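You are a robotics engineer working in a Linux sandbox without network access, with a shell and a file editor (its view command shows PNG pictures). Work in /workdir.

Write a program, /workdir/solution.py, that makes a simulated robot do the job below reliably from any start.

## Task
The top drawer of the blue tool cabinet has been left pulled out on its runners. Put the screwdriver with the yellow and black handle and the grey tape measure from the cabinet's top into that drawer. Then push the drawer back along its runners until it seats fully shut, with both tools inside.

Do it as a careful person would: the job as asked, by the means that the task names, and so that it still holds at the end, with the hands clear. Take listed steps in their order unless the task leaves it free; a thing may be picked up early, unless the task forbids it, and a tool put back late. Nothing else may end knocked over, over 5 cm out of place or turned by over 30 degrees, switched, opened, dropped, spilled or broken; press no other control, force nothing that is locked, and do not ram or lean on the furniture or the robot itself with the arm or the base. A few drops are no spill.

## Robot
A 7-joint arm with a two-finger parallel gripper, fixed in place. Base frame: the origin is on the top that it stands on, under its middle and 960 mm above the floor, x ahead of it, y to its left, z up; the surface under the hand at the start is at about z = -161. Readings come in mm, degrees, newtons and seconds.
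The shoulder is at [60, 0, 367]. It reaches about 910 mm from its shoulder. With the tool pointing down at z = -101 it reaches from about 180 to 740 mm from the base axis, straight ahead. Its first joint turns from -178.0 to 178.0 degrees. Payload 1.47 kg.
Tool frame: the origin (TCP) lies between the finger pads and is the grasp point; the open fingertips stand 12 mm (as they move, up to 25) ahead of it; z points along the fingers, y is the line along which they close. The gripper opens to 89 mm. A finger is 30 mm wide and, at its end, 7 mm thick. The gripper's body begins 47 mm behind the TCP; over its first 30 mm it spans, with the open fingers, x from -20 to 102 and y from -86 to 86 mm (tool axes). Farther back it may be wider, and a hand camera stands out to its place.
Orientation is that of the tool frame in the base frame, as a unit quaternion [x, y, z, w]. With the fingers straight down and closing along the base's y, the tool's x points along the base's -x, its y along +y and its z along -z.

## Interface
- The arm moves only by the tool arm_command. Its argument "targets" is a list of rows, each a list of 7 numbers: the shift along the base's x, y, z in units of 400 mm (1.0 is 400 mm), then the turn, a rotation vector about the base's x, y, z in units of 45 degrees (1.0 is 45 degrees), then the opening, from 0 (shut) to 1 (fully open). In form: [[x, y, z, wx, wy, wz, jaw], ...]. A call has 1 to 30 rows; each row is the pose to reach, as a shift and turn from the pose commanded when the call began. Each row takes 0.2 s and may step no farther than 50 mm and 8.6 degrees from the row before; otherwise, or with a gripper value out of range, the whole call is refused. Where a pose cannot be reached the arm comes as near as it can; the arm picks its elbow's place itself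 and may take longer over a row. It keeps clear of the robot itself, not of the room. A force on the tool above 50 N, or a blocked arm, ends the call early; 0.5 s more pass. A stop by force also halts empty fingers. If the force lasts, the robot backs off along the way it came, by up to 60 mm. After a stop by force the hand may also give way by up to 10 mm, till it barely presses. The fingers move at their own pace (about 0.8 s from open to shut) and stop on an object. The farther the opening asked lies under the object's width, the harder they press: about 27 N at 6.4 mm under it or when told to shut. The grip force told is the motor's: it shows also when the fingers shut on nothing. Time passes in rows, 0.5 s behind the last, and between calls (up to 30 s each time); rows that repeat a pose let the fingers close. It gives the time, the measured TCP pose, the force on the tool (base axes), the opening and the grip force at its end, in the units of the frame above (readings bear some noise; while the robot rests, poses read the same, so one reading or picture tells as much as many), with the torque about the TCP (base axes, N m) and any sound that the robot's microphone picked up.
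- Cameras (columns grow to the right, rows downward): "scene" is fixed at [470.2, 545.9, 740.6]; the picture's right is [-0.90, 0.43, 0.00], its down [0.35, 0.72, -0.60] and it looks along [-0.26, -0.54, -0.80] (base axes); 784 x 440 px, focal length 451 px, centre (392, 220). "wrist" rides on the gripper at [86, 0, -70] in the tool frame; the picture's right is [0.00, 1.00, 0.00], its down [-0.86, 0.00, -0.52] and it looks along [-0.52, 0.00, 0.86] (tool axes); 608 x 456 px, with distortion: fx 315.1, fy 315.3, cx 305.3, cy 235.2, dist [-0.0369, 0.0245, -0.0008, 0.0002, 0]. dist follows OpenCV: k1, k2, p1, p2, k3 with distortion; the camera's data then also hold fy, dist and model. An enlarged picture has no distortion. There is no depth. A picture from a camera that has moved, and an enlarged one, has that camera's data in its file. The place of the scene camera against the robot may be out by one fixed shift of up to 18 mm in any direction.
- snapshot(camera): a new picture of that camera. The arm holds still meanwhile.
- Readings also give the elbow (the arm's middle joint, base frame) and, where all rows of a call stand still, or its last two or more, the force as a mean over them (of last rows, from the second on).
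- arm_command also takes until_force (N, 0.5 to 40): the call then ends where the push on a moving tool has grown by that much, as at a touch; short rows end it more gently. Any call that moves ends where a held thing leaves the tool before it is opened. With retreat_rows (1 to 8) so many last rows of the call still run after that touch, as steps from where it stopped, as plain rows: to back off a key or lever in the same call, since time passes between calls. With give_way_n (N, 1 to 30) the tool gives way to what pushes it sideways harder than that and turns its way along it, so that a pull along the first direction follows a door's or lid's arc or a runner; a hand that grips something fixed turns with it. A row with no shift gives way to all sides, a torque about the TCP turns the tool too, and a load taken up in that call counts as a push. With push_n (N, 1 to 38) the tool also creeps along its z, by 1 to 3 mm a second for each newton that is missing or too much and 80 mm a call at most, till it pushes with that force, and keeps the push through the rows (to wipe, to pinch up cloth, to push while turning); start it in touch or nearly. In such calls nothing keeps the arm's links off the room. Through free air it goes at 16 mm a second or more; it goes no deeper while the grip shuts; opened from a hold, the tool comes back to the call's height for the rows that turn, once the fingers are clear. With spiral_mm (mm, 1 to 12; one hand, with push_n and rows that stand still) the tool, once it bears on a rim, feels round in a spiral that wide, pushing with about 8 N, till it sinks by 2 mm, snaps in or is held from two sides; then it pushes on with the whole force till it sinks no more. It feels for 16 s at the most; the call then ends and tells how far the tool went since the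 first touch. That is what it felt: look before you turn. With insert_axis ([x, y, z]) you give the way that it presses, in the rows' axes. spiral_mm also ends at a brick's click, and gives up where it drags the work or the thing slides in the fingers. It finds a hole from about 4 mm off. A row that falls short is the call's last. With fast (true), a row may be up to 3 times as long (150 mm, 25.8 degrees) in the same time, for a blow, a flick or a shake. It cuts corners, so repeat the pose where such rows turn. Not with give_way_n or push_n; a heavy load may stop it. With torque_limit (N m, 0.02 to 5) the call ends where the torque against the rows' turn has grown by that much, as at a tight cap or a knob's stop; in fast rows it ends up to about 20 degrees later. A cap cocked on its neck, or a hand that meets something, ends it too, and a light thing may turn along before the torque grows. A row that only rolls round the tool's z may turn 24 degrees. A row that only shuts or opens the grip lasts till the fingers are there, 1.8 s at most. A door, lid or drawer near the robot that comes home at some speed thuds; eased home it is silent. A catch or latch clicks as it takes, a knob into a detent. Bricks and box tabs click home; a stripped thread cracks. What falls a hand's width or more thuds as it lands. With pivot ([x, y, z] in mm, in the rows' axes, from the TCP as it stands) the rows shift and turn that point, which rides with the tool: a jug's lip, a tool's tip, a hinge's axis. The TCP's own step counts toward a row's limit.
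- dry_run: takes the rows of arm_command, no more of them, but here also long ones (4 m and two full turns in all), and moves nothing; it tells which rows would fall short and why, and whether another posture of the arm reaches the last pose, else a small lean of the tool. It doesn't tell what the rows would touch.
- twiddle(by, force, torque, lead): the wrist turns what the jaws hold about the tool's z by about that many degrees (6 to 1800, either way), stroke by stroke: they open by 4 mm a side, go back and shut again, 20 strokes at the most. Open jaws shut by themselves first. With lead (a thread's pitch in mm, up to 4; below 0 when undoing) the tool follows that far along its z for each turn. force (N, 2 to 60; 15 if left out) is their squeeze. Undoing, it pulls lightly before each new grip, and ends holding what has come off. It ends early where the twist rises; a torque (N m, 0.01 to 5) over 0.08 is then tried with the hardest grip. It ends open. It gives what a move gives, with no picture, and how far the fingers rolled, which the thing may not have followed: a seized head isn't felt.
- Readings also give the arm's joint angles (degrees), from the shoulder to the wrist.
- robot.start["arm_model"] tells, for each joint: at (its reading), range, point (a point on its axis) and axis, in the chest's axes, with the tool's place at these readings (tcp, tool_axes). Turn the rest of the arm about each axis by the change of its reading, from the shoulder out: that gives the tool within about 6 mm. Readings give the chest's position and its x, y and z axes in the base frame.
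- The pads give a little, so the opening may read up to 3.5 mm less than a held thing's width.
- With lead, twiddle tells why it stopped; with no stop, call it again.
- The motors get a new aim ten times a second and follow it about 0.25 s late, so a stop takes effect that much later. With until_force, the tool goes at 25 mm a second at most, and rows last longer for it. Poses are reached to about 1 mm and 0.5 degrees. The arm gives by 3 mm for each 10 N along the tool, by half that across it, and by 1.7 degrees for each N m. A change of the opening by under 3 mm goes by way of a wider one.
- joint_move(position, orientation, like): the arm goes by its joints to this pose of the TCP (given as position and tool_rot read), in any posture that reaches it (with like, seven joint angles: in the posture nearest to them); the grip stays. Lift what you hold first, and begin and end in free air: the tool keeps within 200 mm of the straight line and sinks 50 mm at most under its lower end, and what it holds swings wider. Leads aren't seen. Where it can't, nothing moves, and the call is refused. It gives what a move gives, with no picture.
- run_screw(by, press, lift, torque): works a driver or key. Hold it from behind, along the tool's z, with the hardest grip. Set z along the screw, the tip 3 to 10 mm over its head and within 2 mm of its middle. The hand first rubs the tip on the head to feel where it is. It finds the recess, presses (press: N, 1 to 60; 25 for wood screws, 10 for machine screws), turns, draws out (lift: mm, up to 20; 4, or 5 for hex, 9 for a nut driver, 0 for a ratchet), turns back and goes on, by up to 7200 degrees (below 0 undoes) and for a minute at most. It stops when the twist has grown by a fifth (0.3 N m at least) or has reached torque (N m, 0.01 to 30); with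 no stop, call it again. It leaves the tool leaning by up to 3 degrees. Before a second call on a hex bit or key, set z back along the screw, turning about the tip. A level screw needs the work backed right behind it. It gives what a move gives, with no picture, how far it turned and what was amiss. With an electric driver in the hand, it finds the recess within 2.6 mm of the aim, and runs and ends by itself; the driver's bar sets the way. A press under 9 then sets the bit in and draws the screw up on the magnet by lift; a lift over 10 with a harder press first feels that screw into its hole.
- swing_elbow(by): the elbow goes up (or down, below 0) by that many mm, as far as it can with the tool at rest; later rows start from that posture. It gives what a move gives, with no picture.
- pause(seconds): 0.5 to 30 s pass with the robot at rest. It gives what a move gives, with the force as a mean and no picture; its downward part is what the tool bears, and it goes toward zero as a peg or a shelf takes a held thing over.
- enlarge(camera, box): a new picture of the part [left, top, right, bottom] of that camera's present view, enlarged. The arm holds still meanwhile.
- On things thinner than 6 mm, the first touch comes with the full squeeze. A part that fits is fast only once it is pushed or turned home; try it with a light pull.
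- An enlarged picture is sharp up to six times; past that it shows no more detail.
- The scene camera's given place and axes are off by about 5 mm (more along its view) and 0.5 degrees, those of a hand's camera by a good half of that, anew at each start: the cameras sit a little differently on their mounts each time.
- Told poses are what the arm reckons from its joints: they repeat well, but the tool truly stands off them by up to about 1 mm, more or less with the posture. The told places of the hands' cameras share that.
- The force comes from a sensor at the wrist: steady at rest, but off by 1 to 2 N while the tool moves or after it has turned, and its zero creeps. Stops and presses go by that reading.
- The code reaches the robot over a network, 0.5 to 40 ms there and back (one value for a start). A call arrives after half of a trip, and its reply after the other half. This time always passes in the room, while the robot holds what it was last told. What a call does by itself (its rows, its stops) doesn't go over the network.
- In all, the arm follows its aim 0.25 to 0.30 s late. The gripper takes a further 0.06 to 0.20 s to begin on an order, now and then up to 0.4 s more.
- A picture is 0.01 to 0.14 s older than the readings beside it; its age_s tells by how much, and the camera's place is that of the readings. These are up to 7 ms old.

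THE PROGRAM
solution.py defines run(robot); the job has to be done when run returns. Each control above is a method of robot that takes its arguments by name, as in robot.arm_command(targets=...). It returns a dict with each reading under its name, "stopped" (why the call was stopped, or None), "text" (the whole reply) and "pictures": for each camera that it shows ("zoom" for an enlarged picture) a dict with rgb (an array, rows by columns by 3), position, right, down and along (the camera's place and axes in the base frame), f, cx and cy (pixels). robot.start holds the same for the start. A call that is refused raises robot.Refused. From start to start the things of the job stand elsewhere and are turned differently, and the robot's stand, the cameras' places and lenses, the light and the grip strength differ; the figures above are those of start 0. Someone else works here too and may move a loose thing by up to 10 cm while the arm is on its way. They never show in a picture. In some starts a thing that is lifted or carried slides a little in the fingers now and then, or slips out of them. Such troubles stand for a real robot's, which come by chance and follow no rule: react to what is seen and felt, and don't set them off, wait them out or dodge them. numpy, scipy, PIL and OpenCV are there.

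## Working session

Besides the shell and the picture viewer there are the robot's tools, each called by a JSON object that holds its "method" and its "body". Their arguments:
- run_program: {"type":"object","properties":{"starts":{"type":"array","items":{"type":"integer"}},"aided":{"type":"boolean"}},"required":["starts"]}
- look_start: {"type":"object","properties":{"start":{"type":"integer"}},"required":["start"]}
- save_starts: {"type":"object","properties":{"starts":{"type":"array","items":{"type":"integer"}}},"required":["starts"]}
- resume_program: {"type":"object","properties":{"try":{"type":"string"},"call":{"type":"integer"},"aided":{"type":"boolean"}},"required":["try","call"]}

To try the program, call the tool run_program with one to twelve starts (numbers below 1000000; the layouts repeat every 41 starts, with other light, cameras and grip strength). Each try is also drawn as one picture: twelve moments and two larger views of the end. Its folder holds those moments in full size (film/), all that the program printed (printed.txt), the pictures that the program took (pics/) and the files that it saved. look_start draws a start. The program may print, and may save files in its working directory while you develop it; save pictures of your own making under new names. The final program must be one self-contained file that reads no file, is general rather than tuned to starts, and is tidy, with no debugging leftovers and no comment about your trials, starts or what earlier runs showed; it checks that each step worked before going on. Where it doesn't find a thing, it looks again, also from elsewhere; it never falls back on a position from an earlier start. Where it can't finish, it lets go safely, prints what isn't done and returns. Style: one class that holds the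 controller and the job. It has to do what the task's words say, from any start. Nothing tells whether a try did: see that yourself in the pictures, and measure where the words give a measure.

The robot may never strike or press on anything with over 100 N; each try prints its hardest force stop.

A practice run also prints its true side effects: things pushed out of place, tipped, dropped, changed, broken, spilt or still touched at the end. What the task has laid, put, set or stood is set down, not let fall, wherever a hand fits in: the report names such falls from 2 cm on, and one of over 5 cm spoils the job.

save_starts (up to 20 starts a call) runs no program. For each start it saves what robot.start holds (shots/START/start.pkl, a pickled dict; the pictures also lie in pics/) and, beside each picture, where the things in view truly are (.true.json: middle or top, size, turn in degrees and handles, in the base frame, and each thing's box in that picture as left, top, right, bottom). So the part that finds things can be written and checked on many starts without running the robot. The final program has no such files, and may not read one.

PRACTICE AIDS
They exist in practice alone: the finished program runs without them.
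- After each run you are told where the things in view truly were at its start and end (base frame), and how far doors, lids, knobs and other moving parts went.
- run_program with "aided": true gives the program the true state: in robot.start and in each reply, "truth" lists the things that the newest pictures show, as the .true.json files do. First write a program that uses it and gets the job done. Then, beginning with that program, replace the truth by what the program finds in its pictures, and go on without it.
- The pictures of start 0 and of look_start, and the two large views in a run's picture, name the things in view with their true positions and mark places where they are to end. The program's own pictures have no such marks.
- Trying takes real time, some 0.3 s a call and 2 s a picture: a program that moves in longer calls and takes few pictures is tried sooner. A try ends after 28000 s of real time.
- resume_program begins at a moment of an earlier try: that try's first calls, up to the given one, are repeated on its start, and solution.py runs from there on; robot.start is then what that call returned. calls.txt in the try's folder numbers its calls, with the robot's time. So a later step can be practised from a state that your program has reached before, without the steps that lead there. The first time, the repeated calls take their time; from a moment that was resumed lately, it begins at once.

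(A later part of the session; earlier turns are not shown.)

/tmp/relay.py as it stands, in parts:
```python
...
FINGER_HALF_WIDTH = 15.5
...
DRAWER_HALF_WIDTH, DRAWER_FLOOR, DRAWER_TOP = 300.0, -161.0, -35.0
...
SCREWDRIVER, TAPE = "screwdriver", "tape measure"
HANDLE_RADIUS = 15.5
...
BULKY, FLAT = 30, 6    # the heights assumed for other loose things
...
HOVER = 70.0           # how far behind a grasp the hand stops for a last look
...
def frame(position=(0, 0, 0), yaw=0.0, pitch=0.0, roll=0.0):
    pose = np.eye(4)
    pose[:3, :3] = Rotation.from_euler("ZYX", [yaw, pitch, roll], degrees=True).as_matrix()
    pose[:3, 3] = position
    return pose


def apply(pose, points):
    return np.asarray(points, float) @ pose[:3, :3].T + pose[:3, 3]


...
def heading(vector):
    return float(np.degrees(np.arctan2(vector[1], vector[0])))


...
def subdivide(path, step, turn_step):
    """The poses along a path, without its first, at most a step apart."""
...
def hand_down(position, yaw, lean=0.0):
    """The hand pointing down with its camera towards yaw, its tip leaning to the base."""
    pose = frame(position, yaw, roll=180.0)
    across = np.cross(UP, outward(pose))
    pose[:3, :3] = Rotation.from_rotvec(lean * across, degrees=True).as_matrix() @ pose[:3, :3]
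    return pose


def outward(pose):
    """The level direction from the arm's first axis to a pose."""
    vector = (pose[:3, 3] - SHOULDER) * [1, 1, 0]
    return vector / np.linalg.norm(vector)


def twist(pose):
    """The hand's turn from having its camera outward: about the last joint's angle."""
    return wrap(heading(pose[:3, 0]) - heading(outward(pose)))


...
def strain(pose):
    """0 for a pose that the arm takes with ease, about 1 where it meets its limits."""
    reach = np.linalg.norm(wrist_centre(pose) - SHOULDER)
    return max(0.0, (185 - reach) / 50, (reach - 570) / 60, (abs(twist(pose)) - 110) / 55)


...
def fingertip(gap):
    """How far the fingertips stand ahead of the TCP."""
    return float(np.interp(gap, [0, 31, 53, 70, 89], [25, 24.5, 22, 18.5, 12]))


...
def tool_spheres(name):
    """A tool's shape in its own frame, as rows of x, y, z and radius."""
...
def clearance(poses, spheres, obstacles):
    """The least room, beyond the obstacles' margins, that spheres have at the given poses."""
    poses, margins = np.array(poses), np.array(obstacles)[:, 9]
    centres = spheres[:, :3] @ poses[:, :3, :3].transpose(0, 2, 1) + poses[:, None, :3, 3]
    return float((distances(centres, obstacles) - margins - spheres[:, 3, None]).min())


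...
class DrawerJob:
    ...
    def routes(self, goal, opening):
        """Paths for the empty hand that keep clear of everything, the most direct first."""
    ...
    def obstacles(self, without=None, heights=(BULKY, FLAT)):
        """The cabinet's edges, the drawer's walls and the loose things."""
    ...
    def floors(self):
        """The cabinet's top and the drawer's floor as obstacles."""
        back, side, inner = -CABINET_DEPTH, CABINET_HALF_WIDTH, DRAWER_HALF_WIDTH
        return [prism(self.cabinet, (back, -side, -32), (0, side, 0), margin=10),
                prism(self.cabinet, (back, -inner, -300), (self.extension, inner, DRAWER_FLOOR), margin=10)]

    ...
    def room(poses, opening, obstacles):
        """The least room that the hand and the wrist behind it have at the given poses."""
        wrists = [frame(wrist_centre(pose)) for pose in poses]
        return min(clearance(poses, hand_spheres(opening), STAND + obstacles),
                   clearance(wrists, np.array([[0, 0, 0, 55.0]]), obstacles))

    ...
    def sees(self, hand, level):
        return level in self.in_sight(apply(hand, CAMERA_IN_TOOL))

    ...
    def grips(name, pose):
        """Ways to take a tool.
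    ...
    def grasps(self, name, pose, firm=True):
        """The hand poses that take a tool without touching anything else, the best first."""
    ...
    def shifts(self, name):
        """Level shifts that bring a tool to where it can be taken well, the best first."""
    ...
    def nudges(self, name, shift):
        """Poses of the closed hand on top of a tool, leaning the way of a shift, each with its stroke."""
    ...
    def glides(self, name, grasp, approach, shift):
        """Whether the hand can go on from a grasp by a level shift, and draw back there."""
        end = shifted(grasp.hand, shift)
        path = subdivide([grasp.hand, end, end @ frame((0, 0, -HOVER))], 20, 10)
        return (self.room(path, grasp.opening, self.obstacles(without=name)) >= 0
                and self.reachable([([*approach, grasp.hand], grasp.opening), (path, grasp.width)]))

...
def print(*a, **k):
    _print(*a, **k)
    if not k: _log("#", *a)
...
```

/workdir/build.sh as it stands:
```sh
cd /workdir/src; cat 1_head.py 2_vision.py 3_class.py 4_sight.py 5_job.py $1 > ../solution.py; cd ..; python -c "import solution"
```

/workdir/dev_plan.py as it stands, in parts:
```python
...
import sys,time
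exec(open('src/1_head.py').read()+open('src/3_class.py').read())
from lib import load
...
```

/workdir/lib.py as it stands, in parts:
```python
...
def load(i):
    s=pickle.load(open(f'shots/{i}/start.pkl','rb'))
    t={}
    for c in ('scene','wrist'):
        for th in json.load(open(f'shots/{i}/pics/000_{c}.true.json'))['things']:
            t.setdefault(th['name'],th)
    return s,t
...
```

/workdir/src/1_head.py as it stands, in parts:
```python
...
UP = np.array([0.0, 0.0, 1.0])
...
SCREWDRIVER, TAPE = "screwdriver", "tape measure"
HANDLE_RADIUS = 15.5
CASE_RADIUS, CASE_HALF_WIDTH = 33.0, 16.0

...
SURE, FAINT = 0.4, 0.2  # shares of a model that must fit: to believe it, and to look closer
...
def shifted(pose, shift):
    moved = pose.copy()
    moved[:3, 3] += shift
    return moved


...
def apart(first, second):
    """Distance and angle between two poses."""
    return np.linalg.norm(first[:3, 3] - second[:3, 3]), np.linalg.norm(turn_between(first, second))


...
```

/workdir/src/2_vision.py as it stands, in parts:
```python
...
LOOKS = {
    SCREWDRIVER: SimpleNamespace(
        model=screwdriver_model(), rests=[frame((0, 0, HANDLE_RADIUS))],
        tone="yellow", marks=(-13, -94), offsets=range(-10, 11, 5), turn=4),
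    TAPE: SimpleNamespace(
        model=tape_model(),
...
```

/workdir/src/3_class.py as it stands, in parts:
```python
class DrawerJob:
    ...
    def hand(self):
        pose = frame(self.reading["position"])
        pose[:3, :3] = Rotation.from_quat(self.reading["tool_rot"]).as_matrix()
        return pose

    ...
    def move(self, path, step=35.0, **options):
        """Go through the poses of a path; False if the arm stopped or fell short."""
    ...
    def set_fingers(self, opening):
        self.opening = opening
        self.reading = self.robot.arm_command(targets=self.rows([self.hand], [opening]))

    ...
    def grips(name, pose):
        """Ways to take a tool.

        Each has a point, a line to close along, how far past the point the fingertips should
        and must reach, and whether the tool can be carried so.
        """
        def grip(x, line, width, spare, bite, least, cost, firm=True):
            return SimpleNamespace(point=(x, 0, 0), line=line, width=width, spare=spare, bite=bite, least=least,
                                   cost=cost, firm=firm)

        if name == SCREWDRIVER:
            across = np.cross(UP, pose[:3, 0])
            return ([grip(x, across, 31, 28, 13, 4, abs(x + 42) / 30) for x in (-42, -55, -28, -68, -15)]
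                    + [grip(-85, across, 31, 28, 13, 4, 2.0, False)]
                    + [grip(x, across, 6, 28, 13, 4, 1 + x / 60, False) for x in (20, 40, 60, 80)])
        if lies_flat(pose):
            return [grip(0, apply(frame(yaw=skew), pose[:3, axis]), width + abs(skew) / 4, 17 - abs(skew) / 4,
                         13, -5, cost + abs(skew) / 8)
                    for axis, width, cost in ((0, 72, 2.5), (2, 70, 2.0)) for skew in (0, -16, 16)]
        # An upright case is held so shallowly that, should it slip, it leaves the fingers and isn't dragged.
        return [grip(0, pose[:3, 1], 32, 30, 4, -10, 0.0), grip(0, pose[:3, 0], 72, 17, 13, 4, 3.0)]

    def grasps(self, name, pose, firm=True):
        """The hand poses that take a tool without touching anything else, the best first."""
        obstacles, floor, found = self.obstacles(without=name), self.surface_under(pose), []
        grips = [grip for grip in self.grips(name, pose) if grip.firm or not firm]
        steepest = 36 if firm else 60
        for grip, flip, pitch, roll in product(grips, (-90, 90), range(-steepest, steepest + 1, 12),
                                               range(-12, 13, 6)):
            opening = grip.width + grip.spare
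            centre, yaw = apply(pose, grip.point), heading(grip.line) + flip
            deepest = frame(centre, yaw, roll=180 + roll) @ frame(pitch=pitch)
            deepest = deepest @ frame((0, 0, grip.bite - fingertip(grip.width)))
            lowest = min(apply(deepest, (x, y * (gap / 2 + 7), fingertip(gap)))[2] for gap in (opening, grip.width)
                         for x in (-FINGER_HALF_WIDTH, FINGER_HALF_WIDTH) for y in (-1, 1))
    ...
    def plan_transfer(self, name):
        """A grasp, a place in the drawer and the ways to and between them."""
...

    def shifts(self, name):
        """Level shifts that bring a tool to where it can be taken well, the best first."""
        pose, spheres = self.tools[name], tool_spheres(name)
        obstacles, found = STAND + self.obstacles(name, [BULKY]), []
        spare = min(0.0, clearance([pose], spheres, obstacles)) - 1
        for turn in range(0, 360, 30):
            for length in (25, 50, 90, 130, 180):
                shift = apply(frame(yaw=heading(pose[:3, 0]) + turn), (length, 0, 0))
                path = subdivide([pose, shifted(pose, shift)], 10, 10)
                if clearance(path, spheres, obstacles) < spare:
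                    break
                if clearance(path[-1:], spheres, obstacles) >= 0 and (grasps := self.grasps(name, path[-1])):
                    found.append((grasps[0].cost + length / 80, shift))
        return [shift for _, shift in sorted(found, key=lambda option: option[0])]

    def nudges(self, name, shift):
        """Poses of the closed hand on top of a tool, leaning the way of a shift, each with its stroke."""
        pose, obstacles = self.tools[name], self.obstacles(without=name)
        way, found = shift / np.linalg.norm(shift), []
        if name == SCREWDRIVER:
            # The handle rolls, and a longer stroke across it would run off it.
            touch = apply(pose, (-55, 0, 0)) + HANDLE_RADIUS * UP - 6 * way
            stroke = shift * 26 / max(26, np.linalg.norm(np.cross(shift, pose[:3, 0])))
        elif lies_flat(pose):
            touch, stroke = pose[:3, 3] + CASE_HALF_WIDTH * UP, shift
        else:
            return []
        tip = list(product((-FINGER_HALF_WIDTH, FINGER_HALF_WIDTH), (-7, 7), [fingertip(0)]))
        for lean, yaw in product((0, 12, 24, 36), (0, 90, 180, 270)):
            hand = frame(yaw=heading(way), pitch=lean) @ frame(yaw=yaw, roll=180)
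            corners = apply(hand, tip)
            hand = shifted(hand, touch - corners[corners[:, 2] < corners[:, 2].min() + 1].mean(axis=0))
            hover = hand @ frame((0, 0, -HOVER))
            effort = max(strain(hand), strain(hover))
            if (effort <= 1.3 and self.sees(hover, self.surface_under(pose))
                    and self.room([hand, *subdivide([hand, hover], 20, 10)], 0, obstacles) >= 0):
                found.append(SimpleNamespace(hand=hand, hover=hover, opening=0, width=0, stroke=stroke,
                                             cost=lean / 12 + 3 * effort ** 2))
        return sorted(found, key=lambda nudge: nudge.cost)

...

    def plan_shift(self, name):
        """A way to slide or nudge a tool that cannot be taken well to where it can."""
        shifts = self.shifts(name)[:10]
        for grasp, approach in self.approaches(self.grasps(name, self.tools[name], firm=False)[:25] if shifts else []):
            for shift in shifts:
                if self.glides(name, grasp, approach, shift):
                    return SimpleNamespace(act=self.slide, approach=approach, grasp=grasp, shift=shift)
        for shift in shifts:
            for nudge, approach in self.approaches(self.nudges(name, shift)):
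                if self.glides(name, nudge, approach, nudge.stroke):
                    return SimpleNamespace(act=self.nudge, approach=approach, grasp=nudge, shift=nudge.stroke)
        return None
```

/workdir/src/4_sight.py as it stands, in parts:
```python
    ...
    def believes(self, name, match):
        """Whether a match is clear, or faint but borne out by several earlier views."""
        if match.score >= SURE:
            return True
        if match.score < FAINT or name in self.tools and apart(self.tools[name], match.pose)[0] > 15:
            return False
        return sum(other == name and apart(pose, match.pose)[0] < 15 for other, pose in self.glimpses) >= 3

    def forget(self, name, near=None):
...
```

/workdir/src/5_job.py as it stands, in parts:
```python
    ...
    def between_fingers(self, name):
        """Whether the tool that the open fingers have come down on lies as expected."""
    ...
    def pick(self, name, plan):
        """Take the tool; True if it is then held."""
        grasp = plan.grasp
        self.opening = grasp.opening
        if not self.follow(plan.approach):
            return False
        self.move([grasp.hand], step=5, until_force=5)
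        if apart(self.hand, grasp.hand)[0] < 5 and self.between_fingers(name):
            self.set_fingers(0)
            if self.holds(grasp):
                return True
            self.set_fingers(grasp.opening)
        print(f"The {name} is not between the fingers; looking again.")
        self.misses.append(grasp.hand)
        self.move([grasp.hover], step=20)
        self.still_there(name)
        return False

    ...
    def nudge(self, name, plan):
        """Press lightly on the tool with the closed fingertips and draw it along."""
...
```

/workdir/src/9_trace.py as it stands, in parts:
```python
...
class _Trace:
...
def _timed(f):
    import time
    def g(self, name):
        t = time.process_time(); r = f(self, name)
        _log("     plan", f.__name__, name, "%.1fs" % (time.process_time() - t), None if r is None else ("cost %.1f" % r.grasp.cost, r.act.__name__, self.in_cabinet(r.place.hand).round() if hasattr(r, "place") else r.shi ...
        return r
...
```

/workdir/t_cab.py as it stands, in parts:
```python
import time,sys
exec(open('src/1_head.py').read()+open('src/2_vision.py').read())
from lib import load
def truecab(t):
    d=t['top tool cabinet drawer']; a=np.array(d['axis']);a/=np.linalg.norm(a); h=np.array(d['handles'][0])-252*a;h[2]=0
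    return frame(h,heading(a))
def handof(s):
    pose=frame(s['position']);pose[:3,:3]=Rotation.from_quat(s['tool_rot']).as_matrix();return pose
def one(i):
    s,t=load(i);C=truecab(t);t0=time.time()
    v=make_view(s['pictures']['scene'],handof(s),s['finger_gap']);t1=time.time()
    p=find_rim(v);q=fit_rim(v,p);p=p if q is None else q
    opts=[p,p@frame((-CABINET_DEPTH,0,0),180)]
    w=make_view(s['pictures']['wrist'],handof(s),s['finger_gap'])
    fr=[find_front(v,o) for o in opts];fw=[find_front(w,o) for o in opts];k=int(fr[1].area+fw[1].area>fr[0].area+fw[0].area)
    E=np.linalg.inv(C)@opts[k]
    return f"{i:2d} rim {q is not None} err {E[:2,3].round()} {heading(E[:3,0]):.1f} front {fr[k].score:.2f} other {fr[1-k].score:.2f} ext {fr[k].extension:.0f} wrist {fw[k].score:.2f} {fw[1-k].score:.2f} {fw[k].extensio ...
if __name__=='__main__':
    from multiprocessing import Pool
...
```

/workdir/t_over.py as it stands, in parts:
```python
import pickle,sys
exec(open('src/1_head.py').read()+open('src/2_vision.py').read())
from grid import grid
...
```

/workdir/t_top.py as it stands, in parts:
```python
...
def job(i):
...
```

View /workdir/v/a.png

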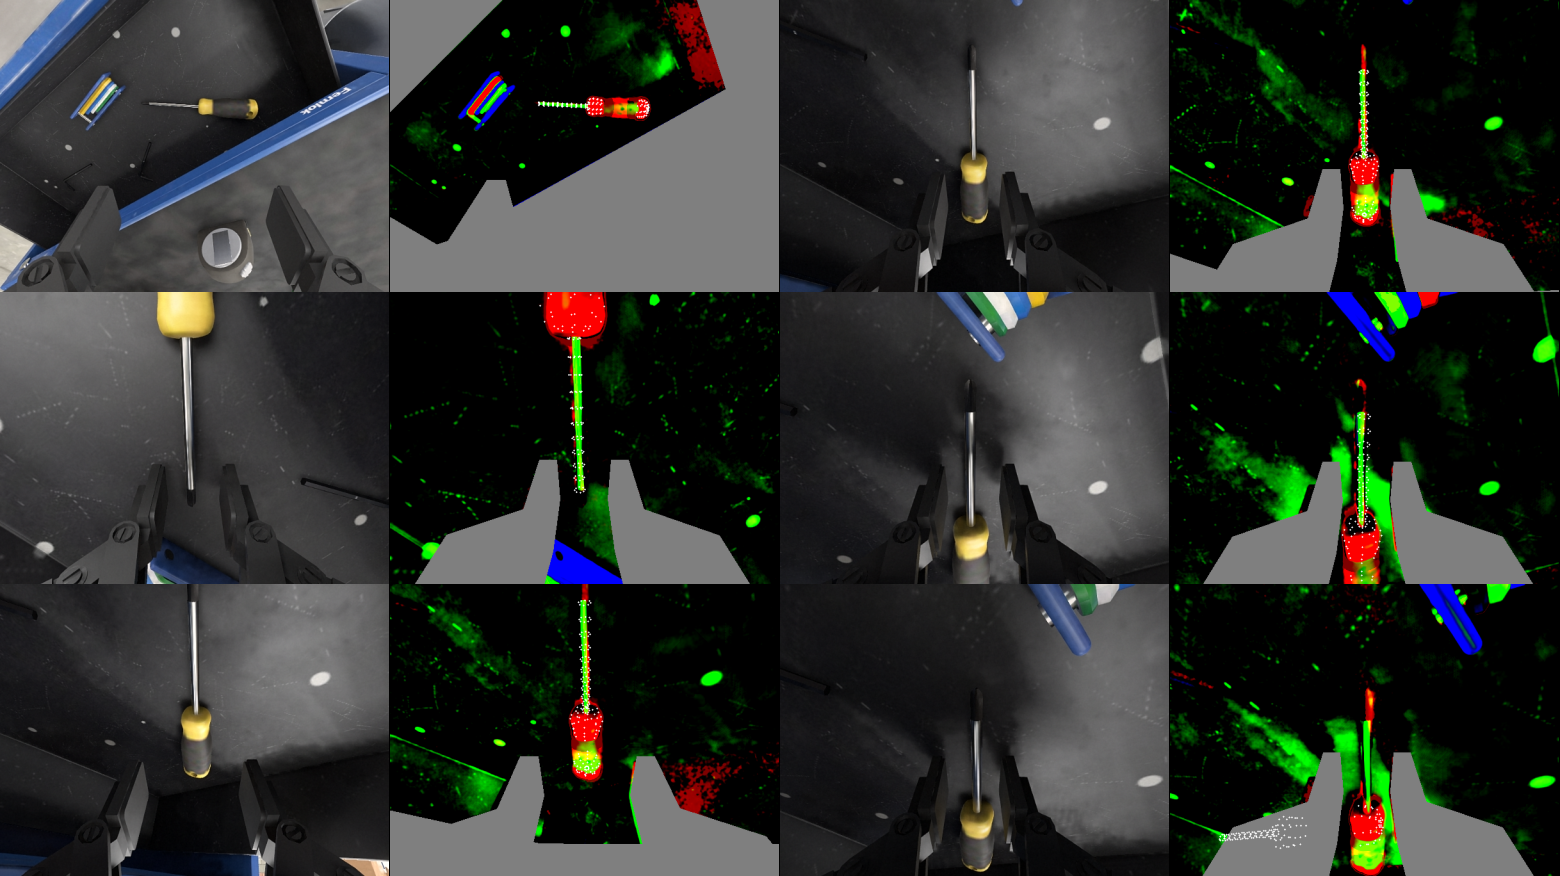

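```bash
cd /workdir && python3 - <<'E'
p='src/3_class.py';s=open(p).read()
s=s.replace("""grip(x, across, 6, 28, 13, 4, 1 + x / 60, False) for x in (20, 40, 60, 80)]""","""grip(x, across, SHAFT_WIDTH, 28, 13, -6, 1 + x / 60, False) for x in (20, 40, 60, 80)]""")
s=s.replace("for lean, yaw in product((0, 12, 24, 36), (0, 90, 180, 270)):","for lean, yaw in product(range(0, 61, 12), (0, 90, 180, 270)):")
open(p,'w').write(s)
p='src/1_head.py';s=open(p).read()
s=s.replace("HANDLE_RADIUS = 15.5\n","HANDLE_RADIUS, SHAFT_WIDTH = 15.5, 6.0\n")
open(p,'w').write(s)
p='src/5_job.py';s=open(p).read()
s=s.replace("""self.between_fingers(name):
            self.set_fingers(0)
""","""self.between_fingers(name):
            if grasp.width == SHAFT_WIDTH:
                # The shaft may slope down to its tip, so the fingers feel for the surface under it.
                self.move([shifted(self.hand, -10 * UP)], step=2, until_force=3)
            self.set_fingers(0)
""")
s=s.replace("""        grasp = plan.grasp
        self.move([shifted(self.hand, plan.shift)], step=10, until_force=8)
        self.tools[name] = shifted(grasp.pose, self.hand[:3, 3] - grasp.hand[:3, 3])
""","""        grasp = plan.grasp
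        self.move([grasp.hand, shifted(grasp.hand, plan.shift)], step=10, until_force=8)
        self.tools[name] = shifted(grasp.pose, (self.hand - grasp.hand)[:3, 3] * [1, 1, 0])
""")
open(p,'w').write(s)
p='src/4_sight.py';s=open(p).read()
s=s.replace('''        """Whether a match is clear, or faint but borne out by several earlier views."""
        if match.score >= SURE:
            return True
        if match.score < FAINT or name in self.tools and apart(self.tools[name], match.pose)[0] > 15:
            return False
        return sum(other == name and apart(pose, match.pose)[0] < 15 for other, pose in self.glimpses) >= 3
''','''        """Whether a match is clear, or less so but borne out by earlier views."""
        if match.score >= SURE or match.score < FAINT:
            return match.score >= SURE
        if name in self.tools:
            if apart(self.tools[name], match.pose)[0] > 15:
                return False
            if match.score >= (SURE + FAINT) / 2:
                return True
        return sum(other == name and apart(pose, match.pose)[0] < 15 for other, pose in self.glimpses) >= 3
''')
open(p,'w').write(s)
E
OMP_NUM_THREADS=1 timeout 570 python3 t_top.py run 3 9 17 19 21 23 25 27
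```

```text
3 1 scre [110. 106.] 106 - 4s
    slide [  56. -117.    0.] [-0.53 -0.54 -0.65]
9 7 scre [116. -64.] 56 sT 5s
17 22 tape [ -3. 203.] -173 - 3s
19 25 tape [  79. -110.] -151 - 3s
    slide [46. 77.  0.] [-0.74  0.08 -0.67]
21 28 scre [ 25. 224.] -1 sT 9s
23 28 scre [  2. 216.] 2 - 7s
    slide [41. 80.  0.] [-0.75  0.1  -0.65]
25 28 scre [ 17. 224.] 3 sT 9s
    slide [18. 47.  0.] [-0.73 -0.11 -0.67]
27 28 scre [ 20. 243.] 9 sT 9s
```

```bash
cd /workdir && cat > /tmp/dbg.py <<'E'
import sys
sys.argv=['x'];__name__='m'
exec(open('t_top.py').read())
H=pickle.load(open('hard.pkl','rb'))
for k in (3,17,19,23):
    i,n,p=H[k];J=job(i);J.tools[n]=p
    obs=J.obstacles(without=n);res=[]
    print(k,len(J.grasps(n,p,False)),len(J.shifts(n)))
    for grip,flip,pitch,roll in product(J.grips(n,p),(-90,90),range(-84,85,12),(-12,0,12)):
        opening=grip.width+grip.spare
        centre,yaw=apply(p,grip.point),heading(grip.line)+flip
        d=frame(centre,yaw,roll=180+roll)@frame(pitch=pitch)@frame((0,0,grip.least-fingertip(grip.width)))
        hover=d@frame((0,0,-HOVER))
        res.append((round(J.room([d,hover],opening,obs+J.floors()[:0]),1),grip.width,grip.point[0],flip,pitch,roll,round(max(strain(d),strain(hover)),2),round(twist(d))))
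    for r in sorted(res)[::-1][:5]: print('   ',r)
E
OMP_NUM_THREADS=1 python3 /tmp/dbg.py; python3 -c "
import pickle;s=pickle.load(open('/workdir/shots/0/start.pkl','rb'));print([j['range'] for j in s['arm_model']['joints']] if 'joints' in s['arm_model'] else s['arm_model'])"
```

```text
3 0 9
    (2.7, 6.0, 80, 90, 60, 12, 1.25, -179)
    (-0.7, 6.0, 80, 90, 72, 0, 0.97, -158)
    (-0.7, 6.0, 60, 90, 72, 0, 0.95, -156)
    (-2.0, 6.0, 80, 90, 72, 12, 1.06, 168)
    (-2.0, 6.0, 80, 90, 72, -12, 0.36, -125)
17 0 18
    (4.6, 72, 0, 90, 72, 0, 1.13, 170)
    (-1.0, 72, 0, 90, 72, 12, 0.52, 137)
    (-2.7, 72, 0, 90, 60, 0, 1.13, 170)
    (-4.0, 72, 0, 90, 72, -12, 0.86, -157)
    (-6.1, 72, 0, 90, 60, 12, 0.74, 150)
19 0 21
    (4.8, 72, 0, -90, 72, 0, 1.07, -163)
    (3.0, 72, 0, -90, 72, 12, 0.98, 164)
    (-2.0, 72, 0, -90, 60, 12, 1.21, 176)
    (-3.1, 72, 0, -90, 60, 0, 1.07, -163)
    (-6.0, 72, 0, -90, 72, -12, 0.45, -130)
23 0 4
    (-0.1, 31, -85, 90, -72, 0, 0.0, 54)
    (-2.1, 31, -85, 90, -84, 0, np.float64(0.09), 54)
    (-2.1, 31, -85, -90, 84, 0, 0.47, -126)
    (-3.0, 31, -85, 90, -72, -12, 0.0, 22)
    (-3.3, 6.0, 80, 90, 60, 0, 0.15, 104)
{'at': [85.91, -30.69, -72.35, 134.2, -34.06, 60.72, -145.62], 'range': [[-175.0, 175.0], [-116.0, 118.0], [-175.0, 175.0], [-3.0, 181.0], [-175.0, 175.0], [-95.0, 178.0], [-175.0, 175.0]], 'point': [[60.0, 0.0, 0.0], [60.0, 0.0, 0.0], [49.3, -149.2, 252.0], [100.2, -139.1, 260.1], [397.2, 11.7, 148.9], [397.2, 11.7, 148.9], [460.1, 54.6, 52.0]], 'axis': [[0.0, 0.0, 1.0], [-0.9975, 0.0713, 0.0], [-0.0364, -0.5091, 0.8599], [-0.244, 0.839, 0.4864], [0.7201, 0.4926, -0.4886], [-0.5659, 0.8245, -0.0027], [0.002, -0.0019, -1.0]], 'slides': [False, False, False, False, False, False, False], 'tcp': [460.4, 54.3, -97.8], 'tool_axes':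 [[-1.0, -0.0014, -0.002], [-0.0014, 1.0, -0.0019], [0.002, -0.0019, -1.0]]}
```

```bash
cd /workdir && python3 - <<'E'
p='src/3_class.py';s=open(p).read()
s=s.replace("steepest = 36 if firm else 60","steepest = 36 if firm else 72")
s=s.replace("""        return [grip(0, pose[:3, 1], 32, 30, 4, -10, 0.0), grip(0, pose[:3, 0], 72, 17, 13, 4, 3.0)]
""","""        return [grip(0, pose[:3, 1], 32, 30, 4, -10, 0.0), grip(0, pose[:3, 0], 72, 17, 13, 4, 3.0),
                grip(0, pose[:3, 0], 72, 17, -2, -5, 5.0, False)]
""")
s=s.replace('''    def shifts(self, name):
        """Level shifts that bring a tool to where it can be taken well, the best first."""''','''    def shifts(self, name, firm):
        """Level shifts that bring a tool to where it can be taken, firmly or at all, the best first."""''')
s=s.replace("for length in (25, 50, 90, 130, 180):","for length in (25, 50, 90, 130, 180) if firm else (25, 50):")
s=s.replace("(grasps := self.grasps(name, path[-1])):","(grasps := self.grasps(name, path[-1], firm)):")
s=s.replace('''    def plan_shift(self, name):
        """A way to slide or nudge a tool that cannot be taken well to where it can."""
        shifts = self.shifts(name)[:10]
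''','''    def plan_shift(self, name, firm=True):
        """A way to slide or nudge a tool that cannot be taken well to where it can, or can more nearly."""
        shifts = self.shifts(name, firm)[:10]
''')
s=s.replace('''approach=approach, grasp=nudge, shift=nudge.stroke)
        return None''','''approach=approach, grasp=nudge, shift=nudge.stroke)
        return self.plan_shift(name, firm=False) if firm else None''')
open(p,'w').write(s)
p='src/9_trace.py';s=open(p).read()
s=s.replace("def g(self, name):","def g(self, name, **k):").replace("r = f(self, name)","r = f(self, name, **k)")
open(p,'w').write(s)
E
OMP_NUM_THREADS=1 timeout 570 python3 t_top.py run 3 9 17 19 21 23 25 27
```

```text
3 1 scre [110. 106.] 106 - 10s
    slide [  56. -117.    0.] [-0.53 -0.54 -0.65]
9 7 scre [116. -64.] 56 sT 5s
    slide [ 51. 119.   0.] [ 0.14 -0.94 -0.31]
17 22 tape [ -3. 203.] -173 sT 4s
    slide [  -3. -130.    0.] [-0.46  0.74 -0.5 ]
19 25 tape [  79. -110.] -151 sT 4s
    slide [46. 77.  0.] [-0.74  0.08 -0.67]
21 28 scre [ 25. 224.] -1 sT 8s
23 28 scre [  2. 216.] 2 - 22s
    slide [41. 80.  0.] [-0.75  0.1  -0.65]
25 28 scre [ 17. 224.] 3 sT 8s
    slide [18. 47.  0.] [-0.73 -0.11 -0.67]
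27 28 scre [ 20. 243.] 9 sT 8s
```

```bash
cd /workdir && cat > /tmp/dbg.py <<'E'
import sys
sys.argv=['x'];__name__='m'
exec(open('t_top.py').read())
H=pickle.load(open('hard.pkl','rb'))
for k in (23,3):
    i,n,p=H[k];J=job(i);J.tools[n]=p
    for sh in J.shifts(n,False)[:10]:
        N=J.nudges(n,sh)
        print(sh.round(),len(N),[(round(x.cost,1),len(list(J.routes(x.hover,0))),J.glides(n,x,[],x.stroke)) for x in N])
E
OMP_NUM_THREADS=1 python3 /tmp/dbg.py
```

```text
[50.  2.  0.] 0 []
[42. 26.  0.] 0 []
[ 44. -24.   0.] 0 []
[25.  1.  0.] 0 []
[ 22. -12.   0.] 0 []
[24. 44.  0.] 0 []
[ 26. -42.   0.] 0 []
[21. 13.  0.] 0 []
[12. 22.  0.] 0 []
[-2. 50.  0.] 0 []
[-14.  48.   0.] 0 []
[12. 49.  0.] 0 []
[35. 36.  0.] 0 []
[ 6. 24.  0.] 0 []
[-7. 24.  0.] 0 []
[48. 14.  0.] 0 []
[17. 18.  0.] 0 []
```

```bash
cd /workdir && cat > /tmp/dbg.py <<'E'
import sys
sys.argv=['x'];__name__='m'
exec(open('t_top.py').read())
H=pickle.load(open('hard.pkl','rb'))
i,n,p=H[23];J=job(i);J.tools[n]=p
way=np.array([0,1.,0]);touch=apply(p,(-55,0,0))+HANDLE_RADIUS*UP-6*way
tip = list(product((-FINGER_HALF_WIDTH, FINGER_HALF_WIDTH), (-7, 7), [fingertip(0)]))
for lean,yaw in product((36,48,60,72),(0,90,180,270)):
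    hand = frame(yaw=heading(way), pitch=lean) @ frame(yaw=yaw, roll=180)
    corners = apply(hand, tip)
    hand = shifted(hand, touch - corners[corners[:, 2] < corners[:, 2].min() + 1].mean(axis=0))
    hover = hand @ frame((0, 0, -HOVER))
    print(lean,yaw,round(max(strain(hand),strain(hover)),2),J.sees(hover,0.),round(J.room([hand,*subdivide([hand,hover],20,10)],0,J.obstacles(without=n)),1))
E
OMP_NUM_THREADS=1 python3 /tmp/dbg.py
```

```text
36 0 0.0 True -22.3
36 90 0.0 True -22.1
36 180 0.83 True -22.3
36 270 0.14 True -22.1
48 0 0.0 True -16.5
48 90 0.0 True -10.0
48 180 0.86 True -16.5
48 270 0.13 True -10.0
60 0 0.0 True -11.1
60 90 0.0 True -0.1
60 180 0.88 True -11.1
60 270 0.12 True -0.1
72 0 0.0 False -25.7
72 90 0.0 True 5.4
72 180 0.89 True -5.6
72 270 0.11 True 5.4
```

```bash
cd /workdir && sed -i 's/product(range(0, 61, 12), (0, 90, 180, 270))/product((0, 12, 24, 36), (0, 90, 180, 270))/' src/3_class.py && cat > /tmp/d2.py <<'E'
import sys
sys.argv=['x'];__name__='m'
exec(open('t_drawer.py').read())
rng=np.random.default_rng(3)
for x in (0,15,30,160,180):
    res=''
    while len(res)<6:
        J=job(CABS[rng.integers(40)]);name=SCREWDRIVER
        pose=J.cabinet@frame((x,rng.uniform(-270,270),DRAWER_FLOOR),rng.uniform(0,360))@LOOKS[name].rests[0]@frame((42,0,0))
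        if strain(hand_down(pose[:3,3],heading(outward(pose))))>.5: continue
        if clearance([pose],tool_spheres(name),J.obstacles(heights=[BULKY]))<-9: continue
        J.tools[name]=pose
        if J.plan_transfer(name): res+='T';continue
        calls=[];orig=J.shifts
        J.shifts=lambda n,f:(calls.append(f),orig(n,f))[1]
        p=J.plan_shift(name)
        res+='-' if not p else p.act.__name__[0] if len(calls)==1 else p.act.__name__[0].upper()
    print(x,res,flush=True)
E
OMP_NUM_THREADS=1 timeout 570 python3 /tmp/d2.py
```

```text
0 -TsTT-
15 s-T---
30 nTsTTT
160 ssssT-
180 ------
```

```bash
cd /workdir && python3 - <<'E'
p='src/3_class.py';s=open(p).read()
s=s.replace('''    def shifts(self, name, firm):
        """Level shifts that bring a tool to where it can be taken, firmly or at all, the best first."""''','''    def shifts(self, name):
        """Level shifts that bring a tool to where it can be taken well, the best first."""''')
s=s.replace("for length in (25, 50, 90, 130, 180) if firm else (25, 50):","for length in (25, 50, 90, 130, 180):")
s=s.replace("(grasps := self.grasps(name, path[-1], firm)):","(grasps := self.grasps(name, path[-1])):")
s=s.replace('''    def plan_shift(self, name, firm=True):
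        """A way to slide or nudge a tool that cannot be taken well to where it can, or can more nearly."""
        shifts = self.shifts(name, firm)[:10]
''','''    def plan_shift(self, name):
        """A way to slide or nudge a tool that cannot be taken well to where it can."""
        shifts = self.shifts(name)[:10]
''')
s=s.replace('''        return self.plan_shift(name, firm=False) if firm else None''','''        return None''')
open(p,'w').write(s)
E
sh build.sh 9_trace.py; python3 -c "import solution"
```

```text
(no output)
```

{"method": "run_program", "body": {"starts": [69,80,81,82,83,84,85,86,87,88,89,90]}}

```text
start 69: the program ran to its end; ended at 152 s after 76 calls; force stops 0; side effects: none; picture: runs/024_start69/film.png
truly, at the start (base frame, mm): cross screwdriver middle [71.0, 281.0, 15.0], turned 5.0 degrees; top tool cabinet drawer middle [200.0, 449.0, -119.0], slid to 220.0 (shut 0.0, open 375.0); tape measure middle [286.0, 172.0, 33.0], turned -115.0 degrees; hex key middle [15.0, 392.0, -159.0], turned 177.0 degrees
truly, at the end (base frame, mm): top tool cabinet drawer middle [200.0, 229.0, -119.0], slid to -0.0 (shut 0.0, open 375.0)
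truly, parts that move: top tool cabinet drawer slides from 0 (shut) to 375 (open) mm: 220 at the start, -0 to 220 on the way, -0 at the end
Both tools are in the drawer and it is shut.

start 80: the program ran to its end; ended at 114 s after 58 calls; force stops 0; side effects: none; picture: runs/024_start80/film.png
truly, at the start (base frame, mm): cross screwdriver middle [311.0, 244.0, 15.0], turned 19.0 degrees; top tool cabinet drawer middle [100.0, 449.0, -119.0], slid to 220.0 (shut 0.0, open 375.0); tape measure middle [281.0, 129.0, 33.0], turned -39.0 degrees; insulating tape middle [265.0, 0.0, 10.0], turned 180.0 degrees
truly, at the end (base frame, mm): top tool cabinet drawer middle [100.0, 229.0, -119.0], slid to -0.0 (shut 0.0, open 375.0)
truly, parts that move: top tool cabinet drawer slides from 0 (shut) to 375 (open) mm: 220 at the start, -0 to 220 on the way, -0 at the end; second tool cabinet drawer slides from 0 (shut) to 375 (open) mm: 0 at the start, 0 to 0 on the way, 0 at the end; third tool cabinet drawer slides from 0 (shut) to 375 (open) mm: 0 at the start, 0 to 0 on the way, 0 at the end
Both tools are in the drawer and it is shut.

start 81: the program ran to its end; ended at 114 s after 59 calls; force stops 0; side effects: none; picture: runs/024_start81/film.png
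truly, at the start (base frame, mm): cross screwdriver middle [146.0, -209.0, 15.0], turned 77.0 degrees; top tool cabinet drawer middle [449.0, -200.0, -119.0], slid to 220.0 (shut 0.0, open 375.0); tape measure middle [243.0, -270.0, 33.0], turned 39.0 degrees; hex key middle [392.0, -15.0, -159.0], turned 87.0 degrees; hex key set middle [489.0, -186.0, -147.0], turned 99.0 degrees
truly, at the end (base frame, mm): top tool cabinet drawer middle [229.0, -200.0, -119.0], slid to -0.0 (shut 0.0, open 375.0)
truly, parts that move: top tool cabinet drawer slides from 0 (shut) to 375 (open) mm: 220 at the start, -0 to 220 on the way, -0 at the end
Both tools are in the drawer and it is shut.

start 82: the program ran to its end; ended at 119 s after 63 calls; force stops 0; side effects: none; picture: runs/024_start82/film.png
truly, at the start (base frame, mm): cross screwdriver middle [218.0, 208.0, 15.0], turned -30.0 degrees; top tool cabinet drawer middle [459.0, 176.0, -119.0], slid to 220.0 (shut 0.0, open 375.0); tape measure middle [354.0, -95.0, 33.0], turned 10.0 degrees; hex key set middle [478.0, 214.0, -147.0], turned 144.0 degrees; hex key middle [358.0, 115.0, -159.0], turned 168.0 degrees
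truly, at the end (base frame, mm): top tool cabinet drawer middle [303.0, 21.0, -119.0], slid to -0.0 (shut 0.0, open 375.0)
truly, parts that move: top tool cabinet drawer slides from 0 (shut) to 375 (open) mm: 220 at the start, -0 to 220 on the way, -0 at the end
Both tools are in the drawer and it is shut.

start 83: the program ran to its end; ended at 144 s after 74 calls; force stops 0; side effects: none; picture: runs/024_start83/film.png
truly, at the start (base frame, mm): cross screwdriver middle [105.0, 190.0, 15.0], turned 98.0 degrees; top tool cabinet drawer middle [388.0, 247.0, -119.0], slid to 220.0 (shut 0.0, open 375.0); tape measure middle [281.0, 0.0, 33.0], turned 180.0 degrees; hex key set middle [407.0, 285.0, -147.0], turned 144.0 degrees
truly, at the end (base frame, mm): top tool cabinet drawer middle [233.0, 91.0, -119.0], slid to -0.0 (shut 0.0, open 375.0)
truly, parts that move: top tool cabinet drawer slides from 0 (shut) to 375 (open) mm: 220 at the start, -0 to 220 on the way, -0 at the end; second tool cabinet drawer slides from 0 (shut) to 375 (open) mm: 0 at the start, 0 to 0 on the way, 0 at the end
Both tools are in the drawer and it is shut.

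start 84: the program ran to its end; ended at 129 s after 63 calls; force stops 0; side effects: none; picture: runs/024_start84/film.png
truly, at the start (base frame, mm): cross screwdriver middle [225.0, -232.0, 15.0], turned 41.0 degrees; top tool cabinet drawer middle [449.0, -200.0, -119.0], slid to 220.0 (shut 0.0, open 375.0); tape measure middle [71.0, -276.0, 33.0], turned 38.0 degrees; insulating tape middle [-31.0, -460.0, 10.0], turned 90.0 degrees
truly, at the end (base frame, mm): top tool cabinet drawer middle [229.0, -200.0, -119.0], slid to -0.0 (shut 0.0, open 375.0)
truly, parts that move: top tool cabinet drawer slides from 0 (shut) to 375 (open) mm: 220 at the start, -0 to 220 on the way, -0 at the end
Both tools are in the drawer and it is shut.

start 85: the program ran to its end; ended at 129 s after 71 calls; force stops 0; side effects: none; picture: runs/024_start85/film.png
truly, at the start (base frame, mm): cross screwdriver middle [255.0, -30.0, 15.0], turned 130.0 degrees; top tool cabinet drawer middle [459.0, 176.0, -119.0], slid to 220.0 (shut 0.0, open 375.0); tape measure middle [387.0, -120.0, 33.0], turned -129.0 degrees; hex key set middle [478.0, 214.0, -147.0], turned 144.0 degrees
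truly, at the end (base frame, mm): top tool cabinet drawer middle [303.0, 21.0, -119.0], slid to -0.0 (shut 0.0, open 375.0)
truly, parts that move: top tool cabinet drawer slides from 0 (shut) to 375 (open) mm: 220 at the start, -0 to 220 on the way, -0 at the end
The screwdriver is not between the fingers; looking again.
Both tools are in the drawer and it is shut.

start 86: the program ran to its end; ended at 117 s after 61 calls; force stops 0; side effects: none; picture: runs/024_start86/film.png
truly, at the start (base frame, mm): cross screwdriver middle [42.0, -243.0, 15.0], turned -151.0 degrees; top tool cabinet drawer middle [349.0, -200.0, -119.0], slid to 220.0 (shut 0.0, open 375.0); tape measure middle [80.0, -432.0, 33.0], turned 104.0 degrees; hex key set middle [390.0, -186.0, -147.0], turned 99.0 degrees
truly, at the end (base frame, mm): top tool cabinet drawer middle [129.0, -200.0, -119.0], slid to -0.0 (shut 0.0, open 375.0)
truly, parts that move: top tool cabinet drawer slides from 0 (shut) to 375 (open) mm: 220 at the start, -0 to 220 on the way, -0 at the end
Both tools are in the drawer and it is shut.

start 87: the program ran to its end; ended at 173 s after 100 calls; force stops 0; side effects: none; picture: runs/024_start87/film.png
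truly, at the start (base frame, mm): cross screwdriver middle [274.0, 167.0, 15.0], turned 4.0 degrees; top tool cabinet drawer middle [100.0, 349.0, -119.0], slid to 220.0 (shut 0.0, open 375.0); tape measure middle [254.0, -42.0, 33.0], turned -14.0 degrees; hex key set middle [86.0, 389.0, -147.0], turned -171.0 degrees
truly, at the end (base frame, mm): top tool cabinet drawer middle [100.0, 129.0, -119.0], slid to -0.0 (shut 0.0, open 375.0)
truly, parts that move: top tool cabinet drawer slides from 0 (shut) to 375 (open) mm: 220 at the start, -0 to 220 on the way, -0 at the end; third tool cabinet drawer slides from 0 (shut) to 375 (open) mm: 0 at the start, 0 to 0 on the way, 0 at the end
The screwdriver slipped out of the fingers; looking for it.
The screwdriver slipped out of the fingers; looking for it.
Both tools are in the drawer and it is shut.

start 88: the program ran to its end; ended at 114 s after 58 calls; force stops 0; side effects: none; picture: runs/024_start88/film.png
truly, at the start (base frame, mm): cross screwdriver middle [177.0, -273.0, 15.0], turned 80.0 degrees; top tool cabinet drawer middle [349.0, -100.0, -119.0], slid to 220.0 (shut 0.0, open 375.0); tape measure middle [217.0, -108.0, 33.0], turned 99.0 degrees
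truly, at the end (base frame, mm): top tool cabinet drawer middle [129.0, -100.0, -119.0], slid to -0.0 (shut 0.0, open 375.0)
truly, parts that move: top tool cabinet drawer slides from 0 (shut) to 375 (open) mm: 220 at the start, -0 to 220 on the way, -0 at the end
Both tools are in the drawer and it is shut.

start 89: the program ran to its end; ended at 210 s after 119 calls; force stops 0; side effects: none; picture: runs/024_start89/film.png
truly, at the start (base frame, mm): cross screwdriver middle [213.0, -62.0, 15.0], turned 61.0 degrees; top tool cabinet drawer middle [399.0, -150.0, -119.0], slid to 220.0 (shut 0.0, open 375.0); tape measure middle [53.0, -318.0, 33.0], turned 49.0 degrees; insulating tape middle [-50.0, -290.0, 10.0], turned 90.0 degrees
truly, at the end (base frame, mm): top tool cabinet drawer middle [179.0, -150.0, -119.0], slid to -0.0 (shut 0.0, open 375.0)
truly, parts that move: top tool cabinet drawer slides from 0 (shut) to 375 (open) mm: 220 at the start, -0 to 220 on the way, -0 at the end
The screwdriver is not between the fingers; looking again.
The screwdriver slipped out of the fingers; looking for it.
The screwdriver slipped out of the fingers; looking for it.
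Both tools are in the drawer and it is shut.

start 90: the program ran to its end; ended at 114 s after 57 calls; force stops 0; side effects: none; picture: runs/024_start90/film.png
truly, at the start (base frame, mm): cross screwdriver middle [140.0, 228.0, 15.0], turned -69.0 degrees; top tool cabinet drawer middle [349.0, 200.0, -119.0], slid to 220.0 (shut 0.0, open 375.0); tape measure middle [35.0, 386.0, 33.0], turned 133.0 degrees
truly, at the end (base frame, mm): top tool cabinet drawer middle [129.0, 200.0, -119.0], slid to -0.0 (shut 0.0, open 375.0)
truly, parts that move: top tool cabinet drawer slides from 0 (shut) to 375 (open) mm: 220 at the start, -0 to 220 on the way, -0 at the end
Both tools are in the drawer and it is shut.
```

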